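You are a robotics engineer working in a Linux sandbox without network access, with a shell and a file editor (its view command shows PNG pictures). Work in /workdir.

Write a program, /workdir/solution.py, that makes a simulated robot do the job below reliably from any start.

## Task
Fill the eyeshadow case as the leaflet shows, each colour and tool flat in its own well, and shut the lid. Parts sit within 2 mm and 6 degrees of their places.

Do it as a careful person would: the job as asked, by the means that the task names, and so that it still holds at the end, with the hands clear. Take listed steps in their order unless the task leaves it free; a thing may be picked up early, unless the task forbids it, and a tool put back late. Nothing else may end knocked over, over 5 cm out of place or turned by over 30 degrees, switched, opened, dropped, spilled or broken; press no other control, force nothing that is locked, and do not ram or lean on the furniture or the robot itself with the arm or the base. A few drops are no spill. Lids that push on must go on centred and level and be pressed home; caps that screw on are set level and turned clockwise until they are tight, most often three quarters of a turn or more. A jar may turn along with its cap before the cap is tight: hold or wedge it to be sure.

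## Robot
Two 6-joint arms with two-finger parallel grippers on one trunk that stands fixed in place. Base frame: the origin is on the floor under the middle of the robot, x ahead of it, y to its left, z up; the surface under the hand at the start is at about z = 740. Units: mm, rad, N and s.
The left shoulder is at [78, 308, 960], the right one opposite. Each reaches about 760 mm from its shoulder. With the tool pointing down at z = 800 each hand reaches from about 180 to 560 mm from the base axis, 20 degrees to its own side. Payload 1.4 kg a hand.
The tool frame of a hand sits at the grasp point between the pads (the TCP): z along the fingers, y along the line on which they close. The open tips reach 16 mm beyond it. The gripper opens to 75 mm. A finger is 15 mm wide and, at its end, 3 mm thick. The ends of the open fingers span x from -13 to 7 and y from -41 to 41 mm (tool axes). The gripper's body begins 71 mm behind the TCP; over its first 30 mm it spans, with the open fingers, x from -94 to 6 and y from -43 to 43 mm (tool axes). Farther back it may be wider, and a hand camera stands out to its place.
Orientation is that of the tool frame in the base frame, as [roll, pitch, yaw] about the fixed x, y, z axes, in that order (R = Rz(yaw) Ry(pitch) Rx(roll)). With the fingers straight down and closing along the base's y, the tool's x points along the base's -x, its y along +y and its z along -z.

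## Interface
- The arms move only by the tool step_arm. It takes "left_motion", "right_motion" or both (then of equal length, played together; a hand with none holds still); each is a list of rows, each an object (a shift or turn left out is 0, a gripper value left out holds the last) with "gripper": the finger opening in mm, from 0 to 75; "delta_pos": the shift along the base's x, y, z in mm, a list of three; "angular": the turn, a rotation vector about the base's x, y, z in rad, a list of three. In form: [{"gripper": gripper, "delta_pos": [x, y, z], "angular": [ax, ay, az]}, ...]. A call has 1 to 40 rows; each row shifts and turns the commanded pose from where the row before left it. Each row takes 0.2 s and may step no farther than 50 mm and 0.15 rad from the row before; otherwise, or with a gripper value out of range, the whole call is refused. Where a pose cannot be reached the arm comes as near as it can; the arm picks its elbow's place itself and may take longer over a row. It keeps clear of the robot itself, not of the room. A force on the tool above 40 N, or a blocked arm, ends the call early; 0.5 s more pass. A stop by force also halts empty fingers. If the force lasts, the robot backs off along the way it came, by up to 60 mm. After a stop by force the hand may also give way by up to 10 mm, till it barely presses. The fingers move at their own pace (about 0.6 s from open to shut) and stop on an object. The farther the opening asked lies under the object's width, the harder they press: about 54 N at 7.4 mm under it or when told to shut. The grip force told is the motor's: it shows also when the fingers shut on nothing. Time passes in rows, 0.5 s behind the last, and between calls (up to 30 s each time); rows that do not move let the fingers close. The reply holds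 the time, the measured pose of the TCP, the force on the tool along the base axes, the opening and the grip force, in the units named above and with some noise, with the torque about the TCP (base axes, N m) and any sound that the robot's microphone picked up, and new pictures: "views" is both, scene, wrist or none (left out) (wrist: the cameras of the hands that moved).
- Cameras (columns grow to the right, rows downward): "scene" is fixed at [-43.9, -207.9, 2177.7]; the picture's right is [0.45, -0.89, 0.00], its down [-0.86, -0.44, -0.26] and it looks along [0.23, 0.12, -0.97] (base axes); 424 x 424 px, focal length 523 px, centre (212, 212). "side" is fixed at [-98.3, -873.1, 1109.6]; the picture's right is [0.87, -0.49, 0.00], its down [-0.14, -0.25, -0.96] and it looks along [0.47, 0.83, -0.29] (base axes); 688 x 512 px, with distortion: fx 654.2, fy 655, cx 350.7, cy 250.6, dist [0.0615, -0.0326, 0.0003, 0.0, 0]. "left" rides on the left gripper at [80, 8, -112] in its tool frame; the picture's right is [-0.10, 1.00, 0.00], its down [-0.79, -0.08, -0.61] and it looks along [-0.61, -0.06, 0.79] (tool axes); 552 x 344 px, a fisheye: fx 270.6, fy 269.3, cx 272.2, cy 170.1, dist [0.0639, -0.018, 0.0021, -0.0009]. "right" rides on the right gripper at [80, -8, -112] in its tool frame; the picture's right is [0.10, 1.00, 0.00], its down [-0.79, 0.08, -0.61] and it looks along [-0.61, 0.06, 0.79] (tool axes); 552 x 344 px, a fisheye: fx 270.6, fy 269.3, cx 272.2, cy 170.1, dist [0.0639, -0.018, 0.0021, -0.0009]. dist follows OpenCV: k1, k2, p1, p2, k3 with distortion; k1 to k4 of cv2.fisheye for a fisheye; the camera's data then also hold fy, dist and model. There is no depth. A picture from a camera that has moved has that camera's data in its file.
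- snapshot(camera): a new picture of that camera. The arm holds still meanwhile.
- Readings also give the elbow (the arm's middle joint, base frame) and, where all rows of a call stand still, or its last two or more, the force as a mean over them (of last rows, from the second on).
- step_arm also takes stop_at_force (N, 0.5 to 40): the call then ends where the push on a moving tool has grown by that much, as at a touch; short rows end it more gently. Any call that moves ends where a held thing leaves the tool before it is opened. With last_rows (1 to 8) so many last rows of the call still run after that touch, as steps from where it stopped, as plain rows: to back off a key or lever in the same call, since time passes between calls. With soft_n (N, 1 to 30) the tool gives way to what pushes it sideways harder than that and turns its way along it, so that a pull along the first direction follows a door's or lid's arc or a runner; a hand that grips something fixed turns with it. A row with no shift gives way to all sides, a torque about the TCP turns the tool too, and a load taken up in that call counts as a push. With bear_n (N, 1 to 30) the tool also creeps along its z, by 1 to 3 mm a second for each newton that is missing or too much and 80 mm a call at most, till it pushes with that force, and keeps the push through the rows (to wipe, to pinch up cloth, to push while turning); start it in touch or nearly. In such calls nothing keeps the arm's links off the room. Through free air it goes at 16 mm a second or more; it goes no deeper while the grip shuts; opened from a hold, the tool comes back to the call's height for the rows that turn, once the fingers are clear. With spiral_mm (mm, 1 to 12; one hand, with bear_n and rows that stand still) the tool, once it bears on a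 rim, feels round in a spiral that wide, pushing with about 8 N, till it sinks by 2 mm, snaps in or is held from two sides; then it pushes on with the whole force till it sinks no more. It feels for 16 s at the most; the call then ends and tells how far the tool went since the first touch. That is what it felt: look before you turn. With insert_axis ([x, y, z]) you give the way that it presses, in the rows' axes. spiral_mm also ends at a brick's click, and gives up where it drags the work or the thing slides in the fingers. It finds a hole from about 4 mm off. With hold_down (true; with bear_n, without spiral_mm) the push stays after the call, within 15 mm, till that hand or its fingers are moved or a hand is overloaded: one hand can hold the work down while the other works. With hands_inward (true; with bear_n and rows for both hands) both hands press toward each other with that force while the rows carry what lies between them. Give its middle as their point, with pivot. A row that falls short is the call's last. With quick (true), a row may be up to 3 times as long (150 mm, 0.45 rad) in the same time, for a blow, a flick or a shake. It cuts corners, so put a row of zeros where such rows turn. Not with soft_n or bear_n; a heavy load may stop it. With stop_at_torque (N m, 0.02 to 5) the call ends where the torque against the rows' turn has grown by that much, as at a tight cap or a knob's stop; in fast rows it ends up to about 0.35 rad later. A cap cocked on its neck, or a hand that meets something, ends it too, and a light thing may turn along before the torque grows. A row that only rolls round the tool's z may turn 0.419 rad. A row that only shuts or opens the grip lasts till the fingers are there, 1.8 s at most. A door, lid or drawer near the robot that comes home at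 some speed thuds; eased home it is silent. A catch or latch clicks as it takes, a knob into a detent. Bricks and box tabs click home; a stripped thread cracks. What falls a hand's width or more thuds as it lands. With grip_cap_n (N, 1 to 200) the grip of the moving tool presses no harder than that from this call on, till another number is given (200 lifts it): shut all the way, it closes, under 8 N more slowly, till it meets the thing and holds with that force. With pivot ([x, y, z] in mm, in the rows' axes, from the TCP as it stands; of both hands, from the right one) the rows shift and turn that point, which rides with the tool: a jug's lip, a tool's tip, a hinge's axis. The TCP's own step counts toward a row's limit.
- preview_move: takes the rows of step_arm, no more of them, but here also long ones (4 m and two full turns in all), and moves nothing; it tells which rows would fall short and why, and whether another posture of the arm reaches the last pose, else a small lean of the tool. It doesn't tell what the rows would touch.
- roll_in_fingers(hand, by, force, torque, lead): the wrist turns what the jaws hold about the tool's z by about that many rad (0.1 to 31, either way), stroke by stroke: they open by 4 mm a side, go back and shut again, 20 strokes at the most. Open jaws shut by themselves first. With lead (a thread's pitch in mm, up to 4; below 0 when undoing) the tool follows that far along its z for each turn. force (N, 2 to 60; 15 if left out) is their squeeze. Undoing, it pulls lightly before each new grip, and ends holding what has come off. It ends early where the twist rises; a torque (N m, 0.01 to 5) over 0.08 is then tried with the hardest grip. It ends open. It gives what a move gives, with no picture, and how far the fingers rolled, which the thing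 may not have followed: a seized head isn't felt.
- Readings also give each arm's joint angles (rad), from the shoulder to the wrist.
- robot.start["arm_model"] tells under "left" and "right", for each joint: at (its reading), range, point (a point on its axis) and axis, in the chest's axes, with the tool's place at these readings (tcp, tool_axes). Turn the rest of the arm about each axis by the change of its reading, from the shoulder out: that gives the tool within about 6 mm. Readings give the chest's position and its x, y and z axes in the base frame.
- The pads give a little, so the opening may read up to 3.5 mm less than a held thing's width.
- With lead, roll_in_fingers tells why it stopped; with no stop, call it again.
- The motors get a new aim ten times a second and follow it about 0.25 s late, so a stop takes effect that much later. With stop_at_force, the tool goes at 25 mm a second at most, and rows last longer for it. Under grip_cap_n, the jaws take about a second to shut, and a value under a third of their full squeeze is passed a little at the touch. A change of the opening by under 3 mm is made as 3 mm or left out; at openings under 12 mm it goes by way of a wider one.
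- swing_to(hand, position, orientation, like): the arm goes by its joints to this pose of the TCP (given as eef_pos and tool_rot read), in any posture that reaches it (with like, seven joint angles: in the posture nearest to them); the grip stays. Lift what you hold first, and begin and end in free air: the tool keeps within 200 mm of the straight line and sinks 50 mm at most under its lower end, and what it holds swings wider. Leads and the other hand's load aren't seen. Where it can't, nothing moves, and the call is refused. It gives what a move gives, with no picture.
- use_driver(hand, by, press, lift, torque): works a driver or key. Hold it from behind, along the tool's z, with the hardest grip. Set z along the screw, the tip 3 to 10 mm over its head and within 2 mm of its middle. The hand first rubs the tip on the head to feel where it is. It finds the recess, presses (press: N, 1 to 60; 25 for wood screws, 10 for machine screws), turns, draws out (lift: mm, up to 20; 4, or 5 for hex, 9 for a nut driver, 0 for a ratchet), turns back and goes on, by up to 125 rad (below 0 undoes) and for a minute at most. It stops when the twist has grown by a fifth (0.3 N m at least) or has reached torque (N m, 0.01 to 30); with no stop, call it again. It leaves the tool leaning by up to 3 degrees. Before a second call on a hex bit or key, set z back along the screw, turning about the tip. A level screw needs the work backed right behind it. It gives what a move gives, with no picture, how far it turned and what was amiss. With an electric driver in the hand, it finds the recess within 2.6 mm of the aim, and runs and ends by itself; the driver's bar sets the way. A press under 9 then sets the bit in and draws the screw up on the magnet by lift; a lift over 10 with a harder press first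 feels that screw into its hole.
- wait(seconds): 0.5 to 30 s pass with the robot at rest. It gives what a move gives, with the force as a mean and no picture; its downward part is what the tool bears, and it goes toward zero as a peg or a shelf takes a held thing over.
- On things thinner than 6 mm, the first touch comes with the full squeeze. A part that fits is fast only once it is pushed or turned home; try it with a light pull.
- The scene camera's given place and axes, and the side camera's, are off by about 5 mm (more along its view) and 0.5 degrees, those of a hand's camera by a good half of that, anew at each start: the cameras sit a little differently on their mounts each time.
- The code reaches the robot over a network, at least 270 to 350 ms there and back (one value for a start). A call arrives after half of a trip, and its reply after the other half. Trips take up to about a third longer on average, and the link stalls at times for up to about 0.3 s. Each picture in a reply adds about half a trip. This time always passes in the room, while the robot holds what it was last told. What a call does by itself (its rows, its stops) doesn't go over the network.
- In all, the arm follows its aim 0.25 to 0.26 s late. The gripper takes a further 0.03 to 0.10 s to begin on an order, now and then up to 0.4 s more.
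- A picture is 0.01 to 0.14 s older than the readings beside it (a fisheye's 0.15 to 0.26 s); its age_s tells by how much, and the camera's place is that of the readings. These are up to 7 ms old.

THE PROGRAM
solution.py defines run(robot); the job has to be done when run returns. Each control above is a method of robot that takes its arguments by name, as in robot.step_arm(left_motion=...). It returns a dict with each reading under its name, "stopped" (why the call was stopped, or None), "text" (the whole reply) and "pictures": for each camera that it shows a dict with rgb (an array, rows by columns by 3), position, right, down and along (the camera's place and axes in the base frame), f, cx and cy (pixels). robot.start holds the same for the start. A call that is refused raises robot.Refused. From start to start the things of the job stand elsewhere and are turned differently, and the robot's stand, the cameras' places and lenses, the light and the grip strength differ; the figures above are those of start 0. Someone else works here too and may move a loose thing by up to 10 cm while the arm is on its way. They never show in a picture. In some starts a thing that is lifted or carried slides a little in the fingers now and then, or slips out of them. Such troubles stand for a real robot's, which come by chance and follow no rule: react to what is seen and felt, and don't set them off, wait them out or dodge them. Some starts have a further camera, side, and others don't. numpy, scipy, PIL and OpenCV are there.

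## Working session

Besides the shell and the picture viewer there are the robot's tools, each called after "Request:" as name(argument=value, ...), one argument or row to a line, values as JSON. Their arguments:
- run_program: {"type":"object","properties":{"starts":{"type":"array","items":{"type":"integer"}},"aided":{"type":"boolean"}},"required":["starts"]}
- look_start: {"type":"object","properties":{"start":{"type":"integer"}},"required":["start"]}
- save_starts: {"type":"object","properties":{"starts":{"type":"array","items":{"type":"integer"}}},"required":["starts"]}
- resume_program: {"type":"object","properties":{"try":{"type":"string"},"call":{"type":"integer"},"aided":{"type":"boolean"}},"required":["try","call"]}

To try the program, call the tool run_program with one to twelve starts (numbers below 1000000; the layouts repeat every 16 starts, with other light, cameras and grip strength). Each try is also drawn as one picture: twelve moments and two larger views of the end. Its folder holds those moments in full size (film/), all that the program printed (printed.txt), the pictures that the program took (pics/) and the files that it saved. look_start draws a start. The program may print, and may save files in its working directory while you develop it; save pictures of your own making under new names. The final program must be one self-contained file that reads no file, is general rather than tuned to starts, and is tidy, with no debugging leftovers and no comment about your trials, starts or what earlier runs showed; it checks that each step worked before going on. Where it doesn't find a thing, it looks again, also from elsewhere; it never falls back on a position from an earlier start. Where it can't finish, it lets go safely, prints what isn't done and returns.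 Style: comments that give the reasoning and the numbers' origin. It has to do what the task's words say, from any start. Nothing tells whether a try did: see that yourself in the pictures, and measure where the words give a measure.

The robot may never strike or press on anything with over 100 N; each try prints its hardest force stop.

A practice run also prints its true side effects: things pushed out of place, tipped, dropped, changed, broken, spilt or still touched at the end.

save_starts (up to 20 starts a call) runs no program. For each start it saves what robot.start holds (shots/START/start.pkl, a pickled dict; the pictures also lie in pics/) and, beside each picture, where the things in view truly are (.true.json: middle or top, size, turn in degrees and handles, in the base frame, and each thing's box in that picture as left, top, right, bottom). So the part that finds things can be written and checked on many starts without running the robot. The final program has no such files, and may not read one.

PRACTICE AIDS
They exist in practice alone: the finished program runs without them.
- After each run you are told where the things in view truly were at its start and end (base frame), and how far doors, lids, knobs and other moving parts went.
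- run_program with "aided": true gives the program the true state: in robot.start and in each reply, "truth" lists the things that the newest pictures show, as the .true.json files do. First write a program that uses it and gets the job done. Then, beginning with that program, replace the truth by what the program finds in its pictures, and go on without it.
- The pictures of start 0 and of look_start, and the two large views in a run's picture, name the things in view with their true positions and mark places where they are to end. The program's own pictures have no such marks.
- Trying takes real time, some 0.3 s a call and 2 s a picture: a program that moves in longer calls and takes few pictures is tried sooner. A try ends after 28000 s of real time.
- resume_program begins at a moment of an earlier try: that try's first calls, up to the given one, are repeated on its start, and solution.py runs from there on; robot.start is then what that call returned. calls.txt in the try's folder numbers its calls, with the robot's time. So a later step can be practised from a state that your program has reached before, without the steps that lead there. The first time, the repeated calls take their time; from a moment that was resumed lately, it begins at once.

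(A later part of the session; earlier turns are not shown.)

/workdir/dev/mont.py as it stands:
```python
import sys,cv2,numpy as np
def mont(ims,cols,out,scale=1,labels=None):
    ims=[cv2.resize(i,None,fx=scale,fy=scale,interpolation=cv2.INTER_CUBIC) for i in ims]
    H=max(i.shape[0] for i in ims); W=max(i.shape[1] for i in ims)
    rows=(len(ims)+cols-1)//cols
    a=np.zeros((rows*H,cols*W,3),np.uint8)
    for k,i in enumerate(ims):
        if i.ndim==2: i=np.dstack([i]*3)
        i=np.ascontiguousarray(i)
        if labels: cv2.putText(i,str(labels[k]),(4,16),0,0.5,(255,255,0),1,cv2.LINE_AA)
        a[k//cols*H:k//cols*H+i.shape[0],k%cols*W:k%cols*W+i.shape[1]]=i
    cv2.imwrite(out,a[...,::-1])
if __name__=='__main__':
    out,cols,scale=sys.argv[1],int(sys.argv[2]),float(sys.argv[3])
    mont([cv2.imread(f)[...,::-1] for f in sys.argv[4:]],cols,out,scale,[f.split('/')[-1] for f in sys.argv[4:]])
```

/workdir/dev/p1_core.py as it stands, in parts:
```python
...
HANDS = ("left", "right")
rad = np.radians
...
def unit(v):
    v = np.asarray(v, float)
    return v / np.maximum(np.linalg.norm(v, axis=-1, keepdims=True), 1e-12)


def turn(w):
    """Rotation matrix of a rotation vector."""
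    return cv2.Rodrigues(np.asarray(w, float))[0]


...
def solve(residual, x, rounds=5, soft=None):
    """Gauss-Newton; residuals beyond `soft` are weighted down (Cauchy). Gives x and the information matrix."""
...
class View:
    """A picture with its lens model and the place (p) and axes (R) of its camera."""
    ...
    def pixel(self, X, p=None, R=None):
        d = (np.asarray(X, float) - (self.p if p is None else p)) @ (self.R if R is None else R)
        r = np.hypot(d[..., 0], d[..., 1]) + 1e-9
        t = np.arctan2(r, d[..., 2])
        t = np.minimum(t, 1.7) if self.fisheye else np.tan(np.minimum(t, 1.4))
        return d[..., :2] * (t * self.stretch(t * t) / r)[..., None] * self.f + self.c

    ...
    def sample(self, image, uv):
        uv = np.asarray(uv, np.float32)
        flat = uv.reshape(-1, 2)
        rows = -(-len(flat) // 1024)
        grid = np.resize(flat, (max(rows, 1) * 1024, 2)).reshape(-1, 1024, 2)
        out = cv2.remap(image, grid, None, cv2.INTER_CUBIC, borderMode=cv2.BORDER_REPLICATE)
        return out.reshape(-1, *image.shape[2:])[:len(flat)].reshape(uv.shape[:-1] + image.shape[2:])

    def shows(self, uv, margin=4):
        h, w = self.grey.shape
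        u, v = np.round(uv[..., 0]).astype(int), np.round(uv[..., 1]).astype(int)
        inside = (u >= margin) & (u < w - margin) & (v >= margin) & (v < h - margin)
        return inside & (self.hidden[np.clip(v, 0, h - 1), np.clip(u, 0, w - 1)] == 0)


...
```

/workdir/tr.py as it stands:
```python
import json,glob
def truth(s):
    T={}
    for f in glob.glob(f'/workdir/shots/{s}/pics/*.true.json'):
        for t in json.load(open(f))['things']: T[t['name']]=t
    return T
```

View /workdir/start0/pics/000_side.png

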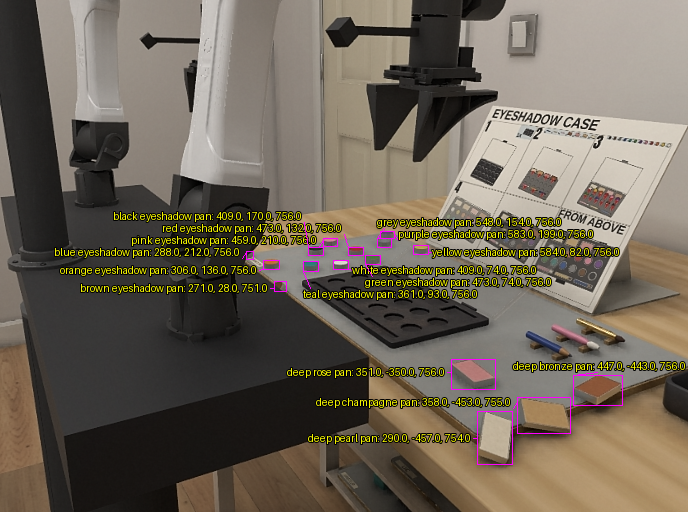

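View /workdir/v/top0.png

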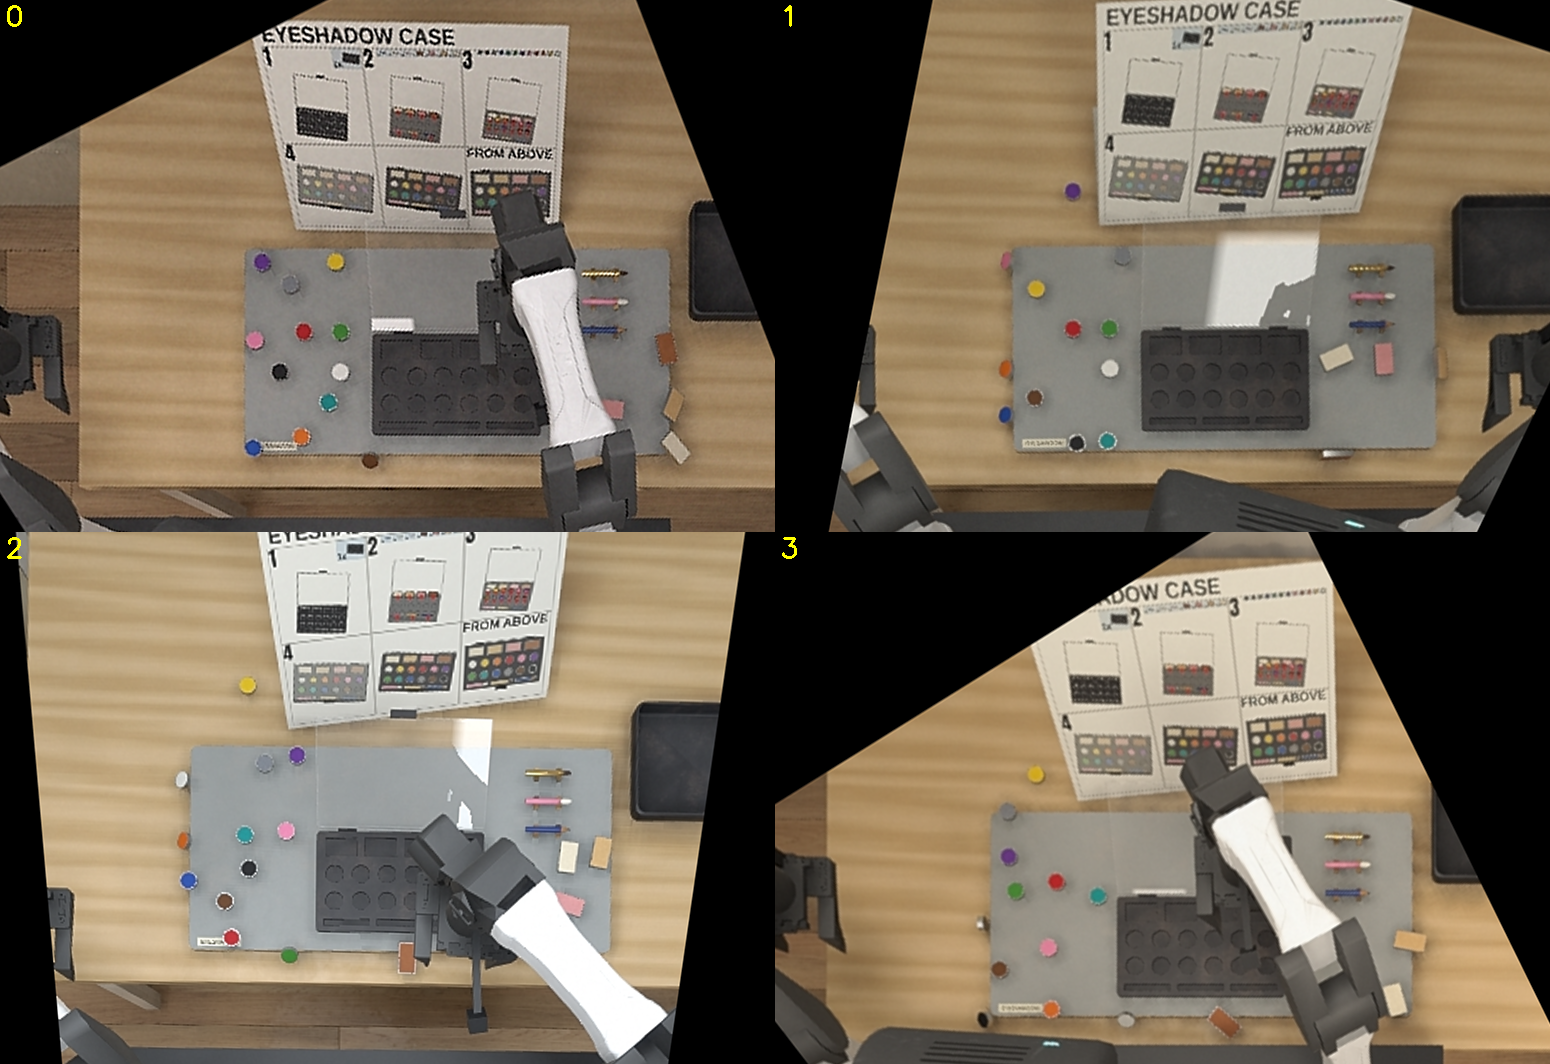

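View /workdir/v/top1.png

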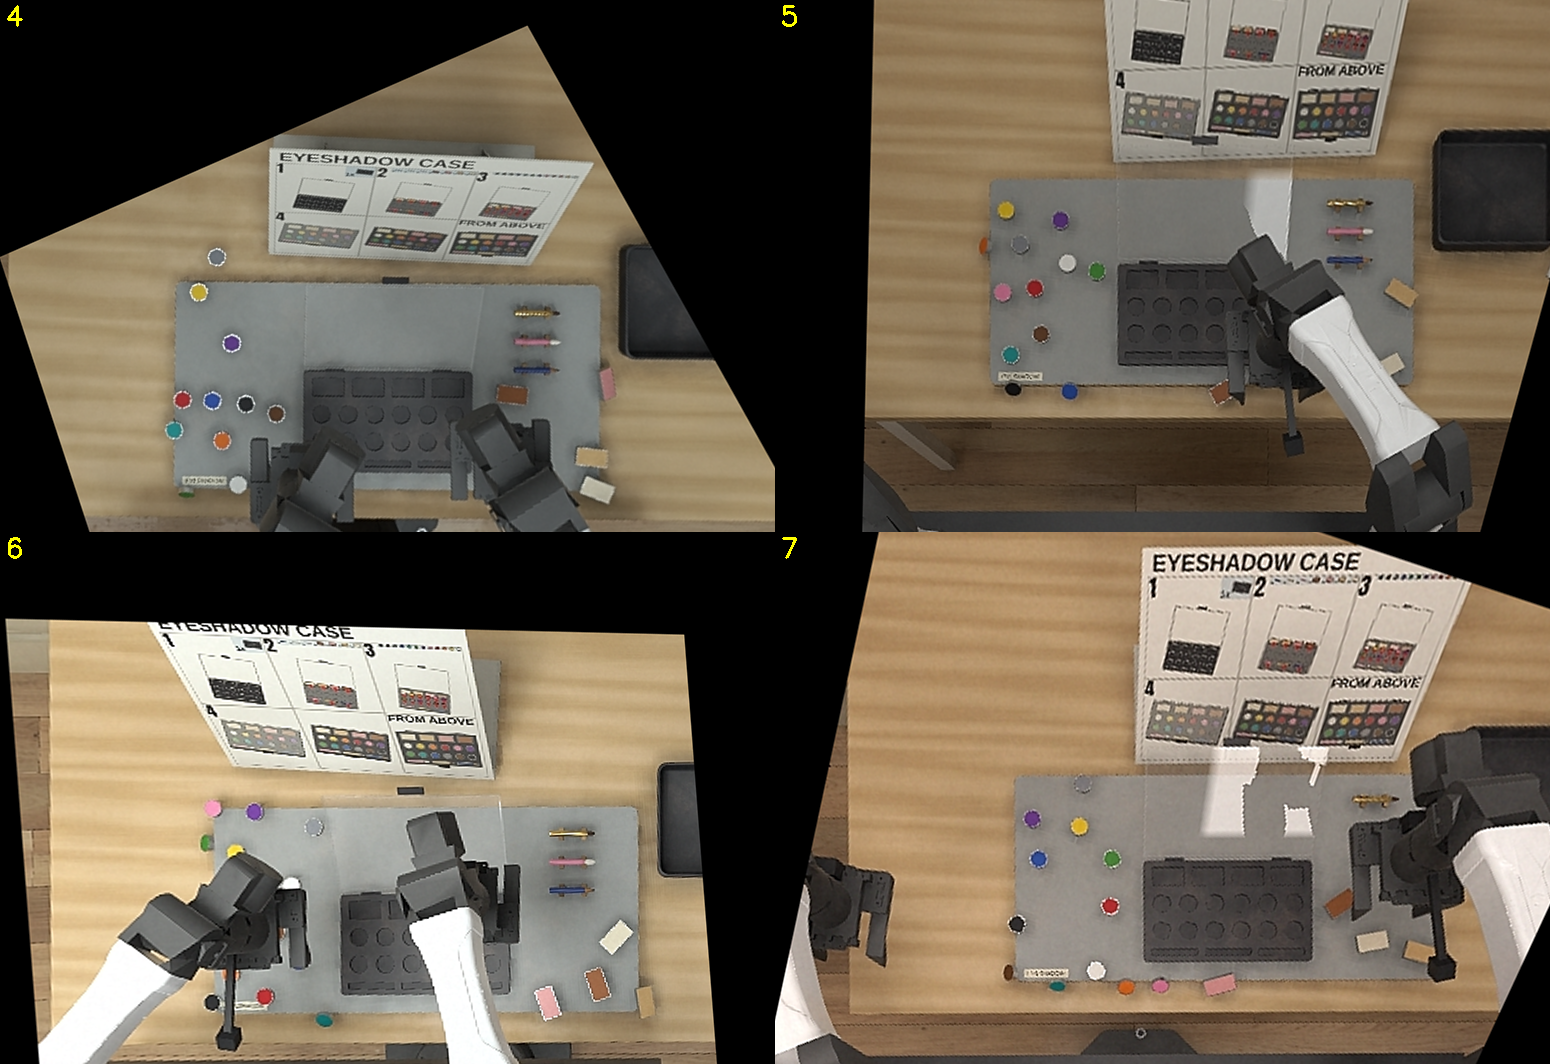

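View /workdir/v/top2.png

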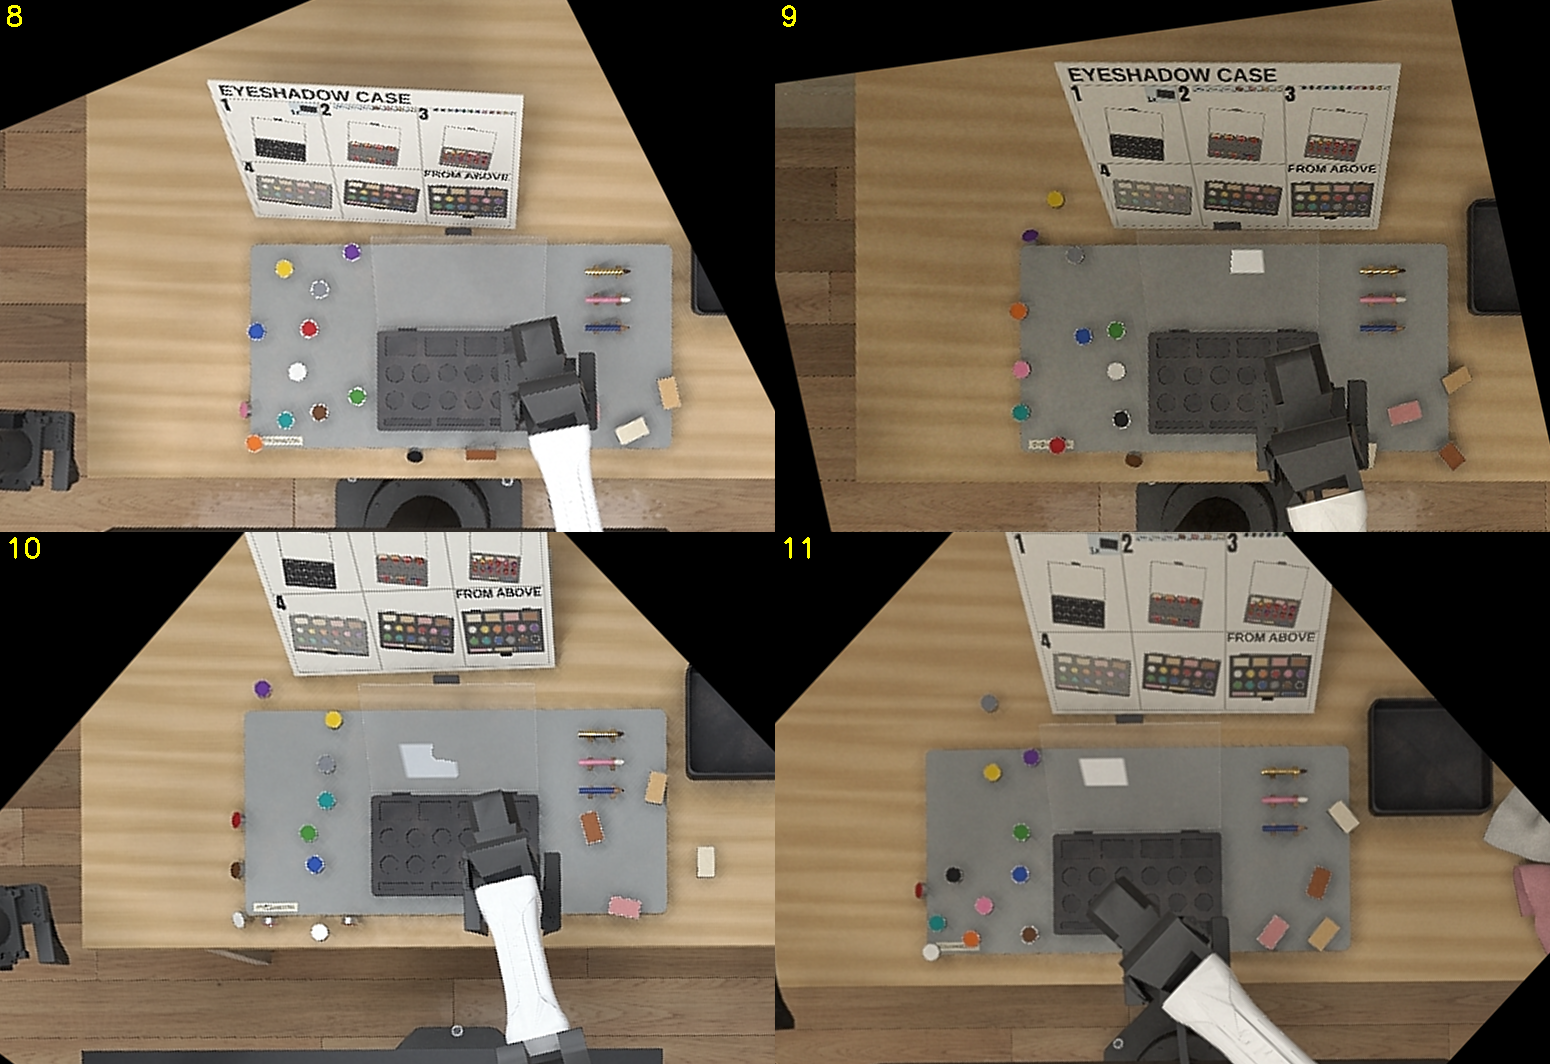

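View /workdir/v/top3.png

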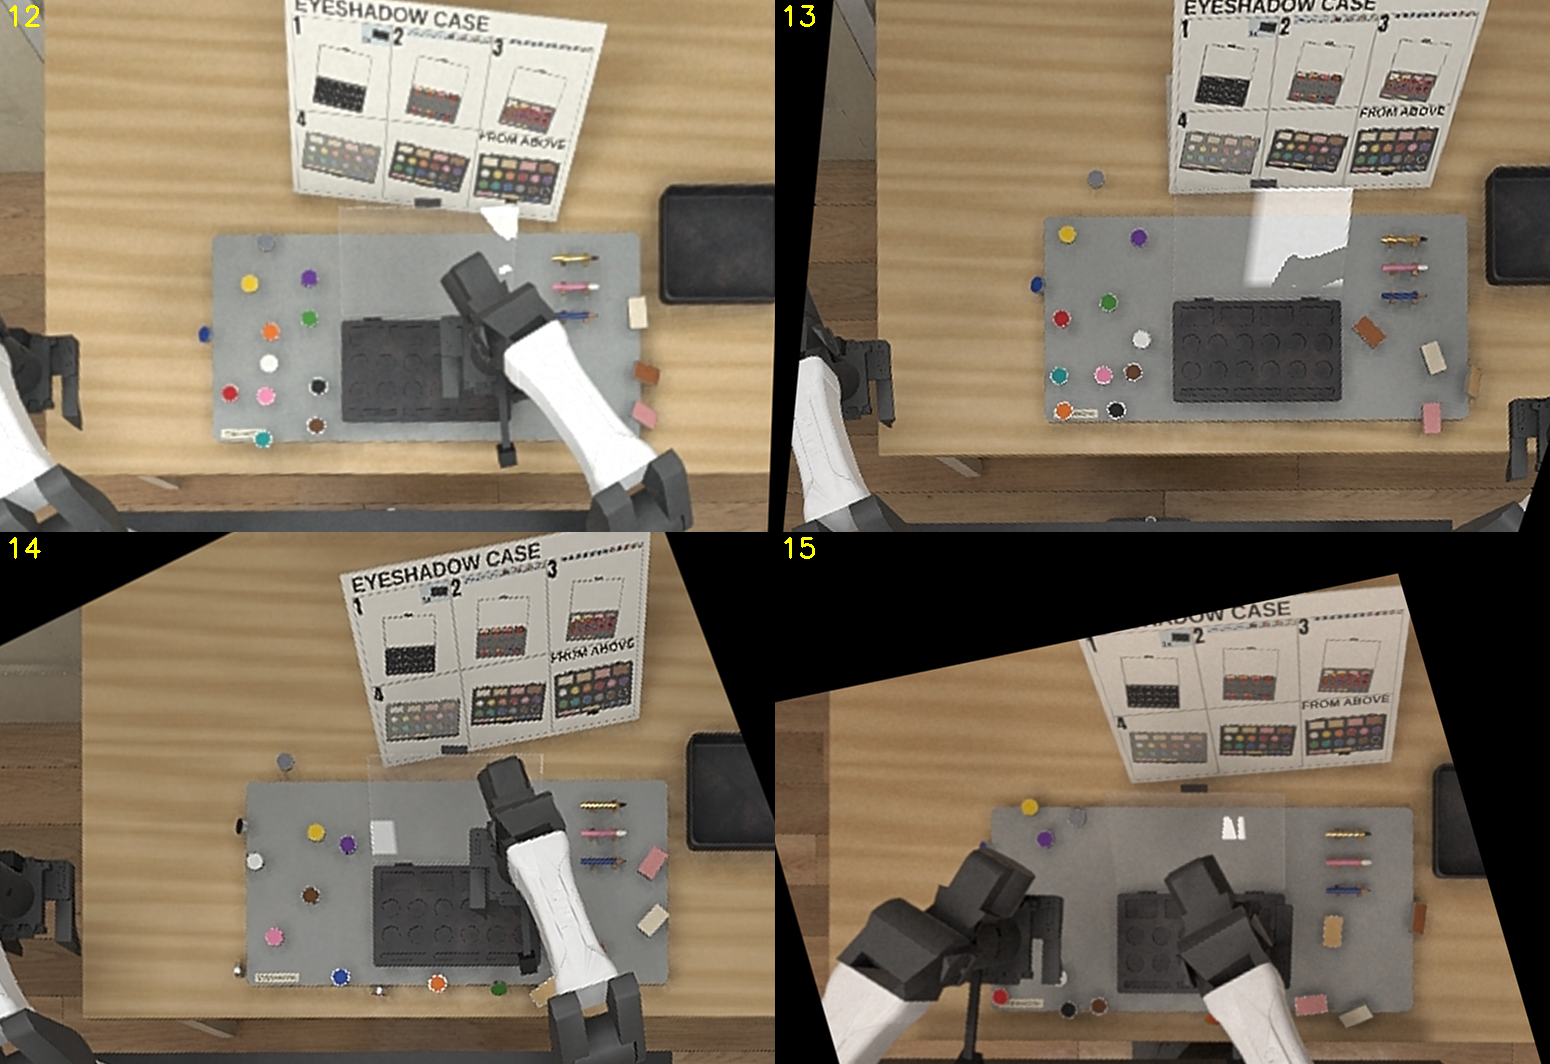

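```bash
cd /workdir; cat > /tmp/t.py <<'E'
from tr import truth
import numpy as np
for s in range(16):
    T=truth(s); out=[]
    for n,t in T.items():
        c=t.get('centre') or t.get('top'); nm=n.replace(' eyeshadow pan','').replace('deep ','D').replace(' pan','')
        rl=np.hypot(c[0]-60,c[1]-300); rr=np.hypot(c[0]-60,c[1]+300)
        if t.get('tilt',0)>3 or c[2]<754 or min(rl,rr)>600: out.append(f"{nm}({c[0]:.0f},{c[1]:.0f},{c[2]:.0f} t{t.get('tilt',0):.0f} r{min(rl,rr):.0f})")
    print(s,len(T),' '.join(out))
print(list(truth(0).values())[0])
E
PYTHONPATH=. python3 /tmp/t.py
```

```text
0 16 brown(271,28,751 t37 r344) Dpearl(290,-457,754 t22 r278) Dchampagne(358,-453,755 t32 r335)
1 16 orange(412,239,751 t37 r357) pink(585,236,752 t49 r529) purple(700,130,745 t0 r662) blue(338,240,751 t35 r284) Dchampagne(415,-457,752 t39 r388) Dbronze(269,-287,754 t90 r209)
2 16 white(603,341,750 t32 r545) yellow(759,239,745 t0 r702) orange(505,337,752 t41 r447) green(324,166,752 t45 r296) Dbronze(321,-23,753 t22 r381)
3 16 white(225,60,753 t53 r291) yellow(622,207,745 t0 r570) blue(378,290,753 t90 r318) black(225,288,751 t36 r165) Dbronze(220,-98,753 t21 r258)
4 16 pink(225,152,753 t58 r222) green(225,308,753 t53 r165) grey(598,264,745 t0 r539) Drose(403,-358,753 t29 r348)
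5 16 orange(601,286,752 t49 r541) blue(370,151,751 t35 r344) black(375,241,753 t53 r320) Dbronze(372,-99,753 t24 r371)
6 16 green(503,289,751 t36 r443) teal(222,103,751 t38 r255) Dchampagne(246,-409,752 t29 r216)
7 16 orange(272,52,751 t39 r326) pink(274,-2,752 t45 r367) teal(275,162,753 t59 r255) brown(294,237,752 t44 r242) Drose(274,-97,754 t30 r295)
8 16 pink(343,236,752 t49 r290) black(270,-36,751 t35 r337) Dbronze(274,-143,753 t46 r265)
9 16 yellow(683,174,745 t0 r636) purple(621,212,750 t32 r568) brown(269,49,751 t32 r327) Dpearl(277,-319,755 t28 r218) Dchampagne(394,-461,753 t19 r371) Dbronze(275,-452,754 t26 r263)
10 16 white(374,237,751 t36 r320) yellow(691,83,756 t0 r667) orange(370,61,753 t90 r391) red(533,239,751 t37 r477) pink(370,189,754 t90 r329) purple(746,201,745 t0 r693) brown(453,241,750 t33 r397) black(353,111,744 t180 r349) Dpearl(464,-513,744 t0 r457)
11 16 red(433,387,752 t41 r383) grey(735,278,745 t0 r675)
12 16 blue(450,290,751 t36 r390) Drose(319,-403,756 t25 r279) Dbronze(385,-407,754 t23 r342)
13 16 purple(621,27,756 t0 r624) blue(549,188,751 t37 r502) grey(722,95,745 t0 r693) Dchampagne(389,-504,755 t38 r387)
14 16 red(270,14,753 t90 r355) green(275,-177,753 t53 r248) teal(305,240,753 t90 r252) grey(643,167,745 t0 r598) black(536,236,752 t49 r480) Dchampagne(269,-253,753 t20 r214)
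15 16 orange(222,-80,751 t37 r273) green(345,289,751 t37 r285) blue(490,289,751 t37 r430) Dpearl(226,-307,755 t29 r166) Dbronze(381,-406,753 t35 r338)
{'name': 'white eyeshadow pan', 'centre': [409.0, 74.0, 756.0], 'size': [27.0, 27.0, 9.0], 'yaw': -85.0, 'tilt': 0, 'foot_top_z': [752.0, 761.0], 'box': [65, 148, 80, 164]}
```

```bash
cd /workdir/dev; cat > /tmp/t.py <<'E'
from p1_core import *
from mont import mont
import pickle
ims=[];lab=[]
L=pickle.load(open('../runs/004_start10/log.pkl','rb'))
print([ (i,r['tag'],r.get('h')) for i,r in enumerate(L) if r['pictures']][:24])
print({k:v for k,v in L[5].items() if k not in('pictures','truth','text','cmd')}); print({k:v for k,v in L[5]['pictures']['left'].items() if k!='rgb'})
G=[r for r in L if r['tag']=='grip']
for r in [G[0],G[2],G[4],G[6]]:
    h=r['h']; im=r['pictures'][h]['rgb']; ims.append((255*(im[90:,110:440]/255)**.6).astype('u1')); lab.append(f"{h} {r[h+'_grip_width']}")
mont(ims,2,'../v/a.png',2.3,lab)
E
PYTHONPATH=. python3 /tmp/t.py
```

```text
Traceback (most recent call last):
  File "/tmp/t.py", line 1, in <module>
    from p1_core import *
  File "/workdir/dev/p1_core.py", line 2, in <module>
    import cv2
ModuleNotFoundError: No module named 'cv2'
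```

View /workdir/v/a.png

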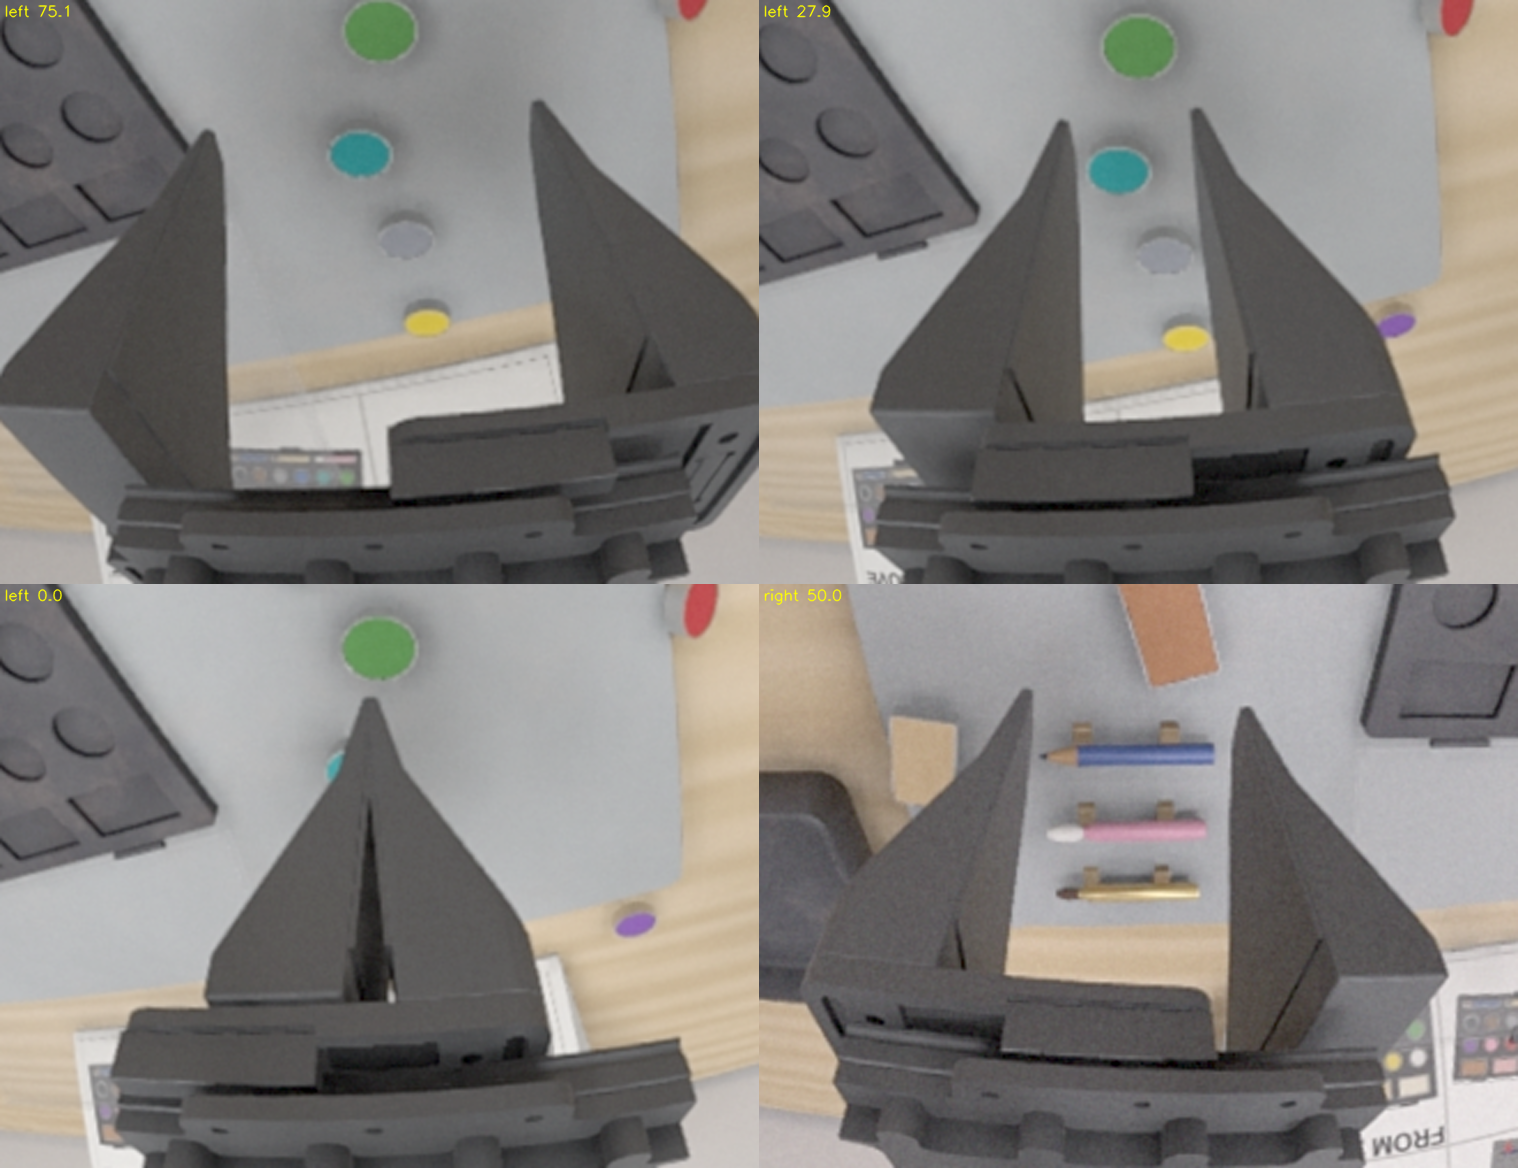

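```bash
cd /workdir/dev; cat >> p1_core.py <<'E'


# ---------------------------------------------------------------- edges

def trace(start, end, outward, count):
    """Points along a straight edge, as rows of place, direction and the way to its bright side."""
    start, end = np.array(start, float), np.array(end, float)
    share = (np.arange(count)[:, None] + 0.5) / count
    return np.stack(np.broadcast_arrays(start + share * (end - start), unit(end - start), outward), 1)


def across(view, edge):
    """Pixels of edge points and the picture's directions across the edge, toward its bright side."""
    uv = view.pixel(edge[:, 0])
    n = unit(view.pixel(edge[:, 0] + 0.1 * edge[:, 1]) - uv)[:, ::-1] * [1, -1]
    return uv, n * np.sign(((view.pixel(edge[:, 0] + 0.1 * edge[:, 2]) - uv) * n).sum(1, keepdims=True))


def profiles(view, image, uv, n, reach):
    """The image along each direction in quarter pixels, averaged over three pixels' width."""
    s = np.arange(-reach - 1, reach + 1.01, 0.25)
    t = n[:, ::-1] * [1, -1]
    at = uv[:, None] + n[:, None] * s[:, None]
    return s, sum(view.sample(image, at + k * t[:, None]) for k in (-1, 0, 1)) / 3


def peaks(s, score):
    """Where each row of scores is highest, between samples, and that height (0 if it is at an end)."""
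    k = score[:, 4:-4].argmax(1) + 4
    a, b, c = (score[np.arange(len(k)), k + i] for i in (-1, 0, 1))
    return s[k] + 0.125 * (a - c) / np.minimum(a - 2 * b + c, -1e-6), b * (k > 4) * (k < len(s) - 5)


def find_steps(view, edge, reach):
    """The dark-to-bright steps within `reach` pixels of an edge: model points, pixels found, normals."""
    uv, n = across(view, edge)
    seen = view.shows(uv - n * min(reach, 4)) & view.shows(uv + n * min(reach, 4))
    edge, uv, n = edge[seen], uv[seen], n[seen]
    s, grey = profiles(view, view.grey, uv, n, reach)
    offset, slope = peaks(s, 4 * ndi.gaussian_filter1d(grey, 2.0, axis=1, order=1))
    good = slope > 0.06 * grey.mean(1)
    return edge[good, 0], (uv + n * offset[:, None])[good], n[good]
E
cat > fba.py <<'E'
from p1_core import *
from mont import mont
import pickle
from scipy.optimize import least_squares
np.set_printoptions(suppress=True,precision=2,linewidth=200)
MOUNT={'left':([80.1,7.9,-112.8],[-28.43,-31.38,91.77]),'right':([80.0,-7.9,-112.9],[-30.56,-27.72,81.10])}
# params: tipx, tip thickness, kink(x,y,z), outer(x,y) at z=-45, rear0 (x,y) at z=4, rear1 (x,y) at z=-40, tipz
F0=np.array([6,2.5, 8,8,-10, 12,22, -14,0, -37,2, 16.])
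def model(F,w):
    out=[]
    for s in (-1,1):
        P=lambda x,y,z:[x,s*(w/2+y),z]
        out+=[trace(P(F[0],0.8,F[11]),P(F[0],1.8,F[11]),[0,0,1],2),trace(P(F[0],F[1],F[11]),P(*F[2:5]),[0,s,0],12)[1:],trace(P(*F[2:5]),P(F[5],F[6],-45),[0,s,0],16),
              trace(P(F[7],F[8],4),P(F[9],F[10],-40),[0,-s,0],22)]
    return np.concatenate(out)
G=[]
for s in (10,1,14,2):
    L=pickle.load(open(f'../runs/004_start{s}/log.pkl','rb'))
    for h in HANDS: G.append((s,h,[(View(r['pictures'][h]),r[h+'_grip_width']) for r in L if r['tag']=='grip' and r['h']==h and r[h+'_grip_width']>20]))
for s in range(16):
    S=pickle.load(open(f'../shots/{s}/start.pkl','rb'))
    if s not in (10,1,14,2):
        for h in HANDS: G.append((s,h,[(View(S['pictures'][h]),S[h+'_grip_width'])]))
def setp(v,h,m): v.p=np.array(MOUNT[h][0])+m[:3]; v.R=turn(m[3:]*.01)@turn(rad(MOUNT[h][1]))
M=np.zeros((len(G),6)); F=F0.copy()
for k,(s,h,vs) in enumerate(G):
    best=(-1e9,)
    for dx in np.arange(-9,9.1,1.5):
      for dy in np.arange(-8,8.1,1):
        sc=0
        for v,w in vs[:1]:
            setp(v,h,np.array([dx,dy,0,0,0,0.])); uv,n=across(v,model(F,w)); sc+=np.minimum(v.sample(v.grey,uv+2*n)-v.sample(v.grey,uv-2*n),40).sum()
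        if sc>best[0]: best=(sc,dx,dy)
    M[k,:2]=best[1:]
for reach in (6,4,3,2,2):
    obs=[]
    for k,(s,h,vs) in enumerate(G):
        for v,w in vs:
            setp(v,h,M[k]); E=model(F,w); X,m,n=find_steps(v,E,reach); idx=[np.argmin(np.abs(E[:,0]-x).sum(1)) for x in X]; obs.append((k,h,v,w,idx,m,n))
    def f(x):
        Fx=x[:12]; Mx=x[12:].reshape(-1,6); out=[]
        for k,h,v,w,idx,m,n in obs:
            setp(v,h,Mx[k]); out.append(((v.pixel(model(Fx,w)[idx,0])-m)*n).sum(1)/.3)
        return np.concatenate(out+[(Mx/[2,2,2,.4,.4,.4]).ravel()*.5,(Fx-F0)/20])
    x,info=solve(f,np.r_[F,M.ravel()],2,soft=2.); F=x[:12]; M=x[12:].reshape(-1,6); print(reach,F,np.median(np.abs(f(x)))*.3)
for k,g in enumerate(G[:14]): print(g[:2],M[k])
print(M.std(0),M.mean(0))
ims=[]
for k,h,v,w,idx,m,n in [obs[0],obs[5],obs[7],obs[30]]:
    setp(v,h,M[k]); im=cv2.resize((255*(v.rgb/255)**.6).astype('u1'),None,fx=3,fy=3,interpolation=cv2.INTER_CUBIC)
    for q in v.pixel(model(F,w)[:,0]): cv2.circle(im,tuple(np.round(q*3+1).astype(int).tolist()),1,(0,255,0),-1)
    ims.append(im[340:800,420:1200])
mont(ims,2,'../v/a.png')
E
time python3 fba.py
```

```text
6 [  6.23   2.59   6.46   7.37 -13.66   6.22  20.52 -14.3   -0.19 -51.61   2.47  12.95] 0.09343217763154923
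4 [  6.15   2.76   6.34   7.47 -12.83   6.48  20.71 -13.68  -0.18 -54.03   2.57  14.38] 0.08703920089146391
3 [  6.15   2.78   6.35   7.47 -12.79   6.5   20.73 -13.85  -0.15 -53.93   2.52  14.4 ] 0.08689836256731955
2 [  6.15   2.78   6.34   7.47 -12.82   6.49  20.72 -13.8   -0.16 -53.9    2.53  14.36] 0.08499500280879058
2 [  6.14   2.78   6.34   7.47 -12.81   6.49  20.72 -13.8   -0.16 -53.9    2.52  14.37] 0.08545276915757435
(10, 'left') [ 0.55 -0.1   3.82 -0.53 -0.28  0.27]
(10, 'right') [ 2.86 -1.19 -0.89 -0.34  0.04  0.01]
(1, 'left') [ 1.3   2.7   0.99 -0.34  0.01 -0.33]
(1, 'right') [-0.95  1.54 -1.44  0.13  0.52 -0.11]
(14, 'left') [-1.94 -3.82  1.38 -0.61 -0.08 -0.34]
(14, 'right') [ 1.12 -1.19 -1.33 -0.12 -0.36 -0.28]
(2, 'left') [ 2.18 -3.1  -1.47 -0.11 -0.24 -0.08]
(2, 'right') [ 1.14 -1.14 -1.95 -0.14 -0.29 -0.18]
(0, 'left') [-0.07 -0.79  0.87 -0.02  0.44 -0.24]
(0, 'right') [ 0.68  1.83 -1.14 -0.29  0.04 -0.25]
(3, 'left') [ 0.06 -1.66 -1.68 -0.59 -0.15 -0.36]
(3, 'right') [-1.    0.56 -2.14 -0.85  0.04  0.63]
(4, 'left') [ 0.62 -1.65  2.02  0.04 -0.18  0.57]
(4, 'right') [ 0.3  -0.42 -1.89  0.15  0.15  0.22]
[1.93 1.55 2.89 0.27 0.26 0.33] [ 0.09 -0.34  0.09 -0.23  0.   -0.18]
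real	0m54.005s
user	0m54.685s
sys	0m0.588s
```

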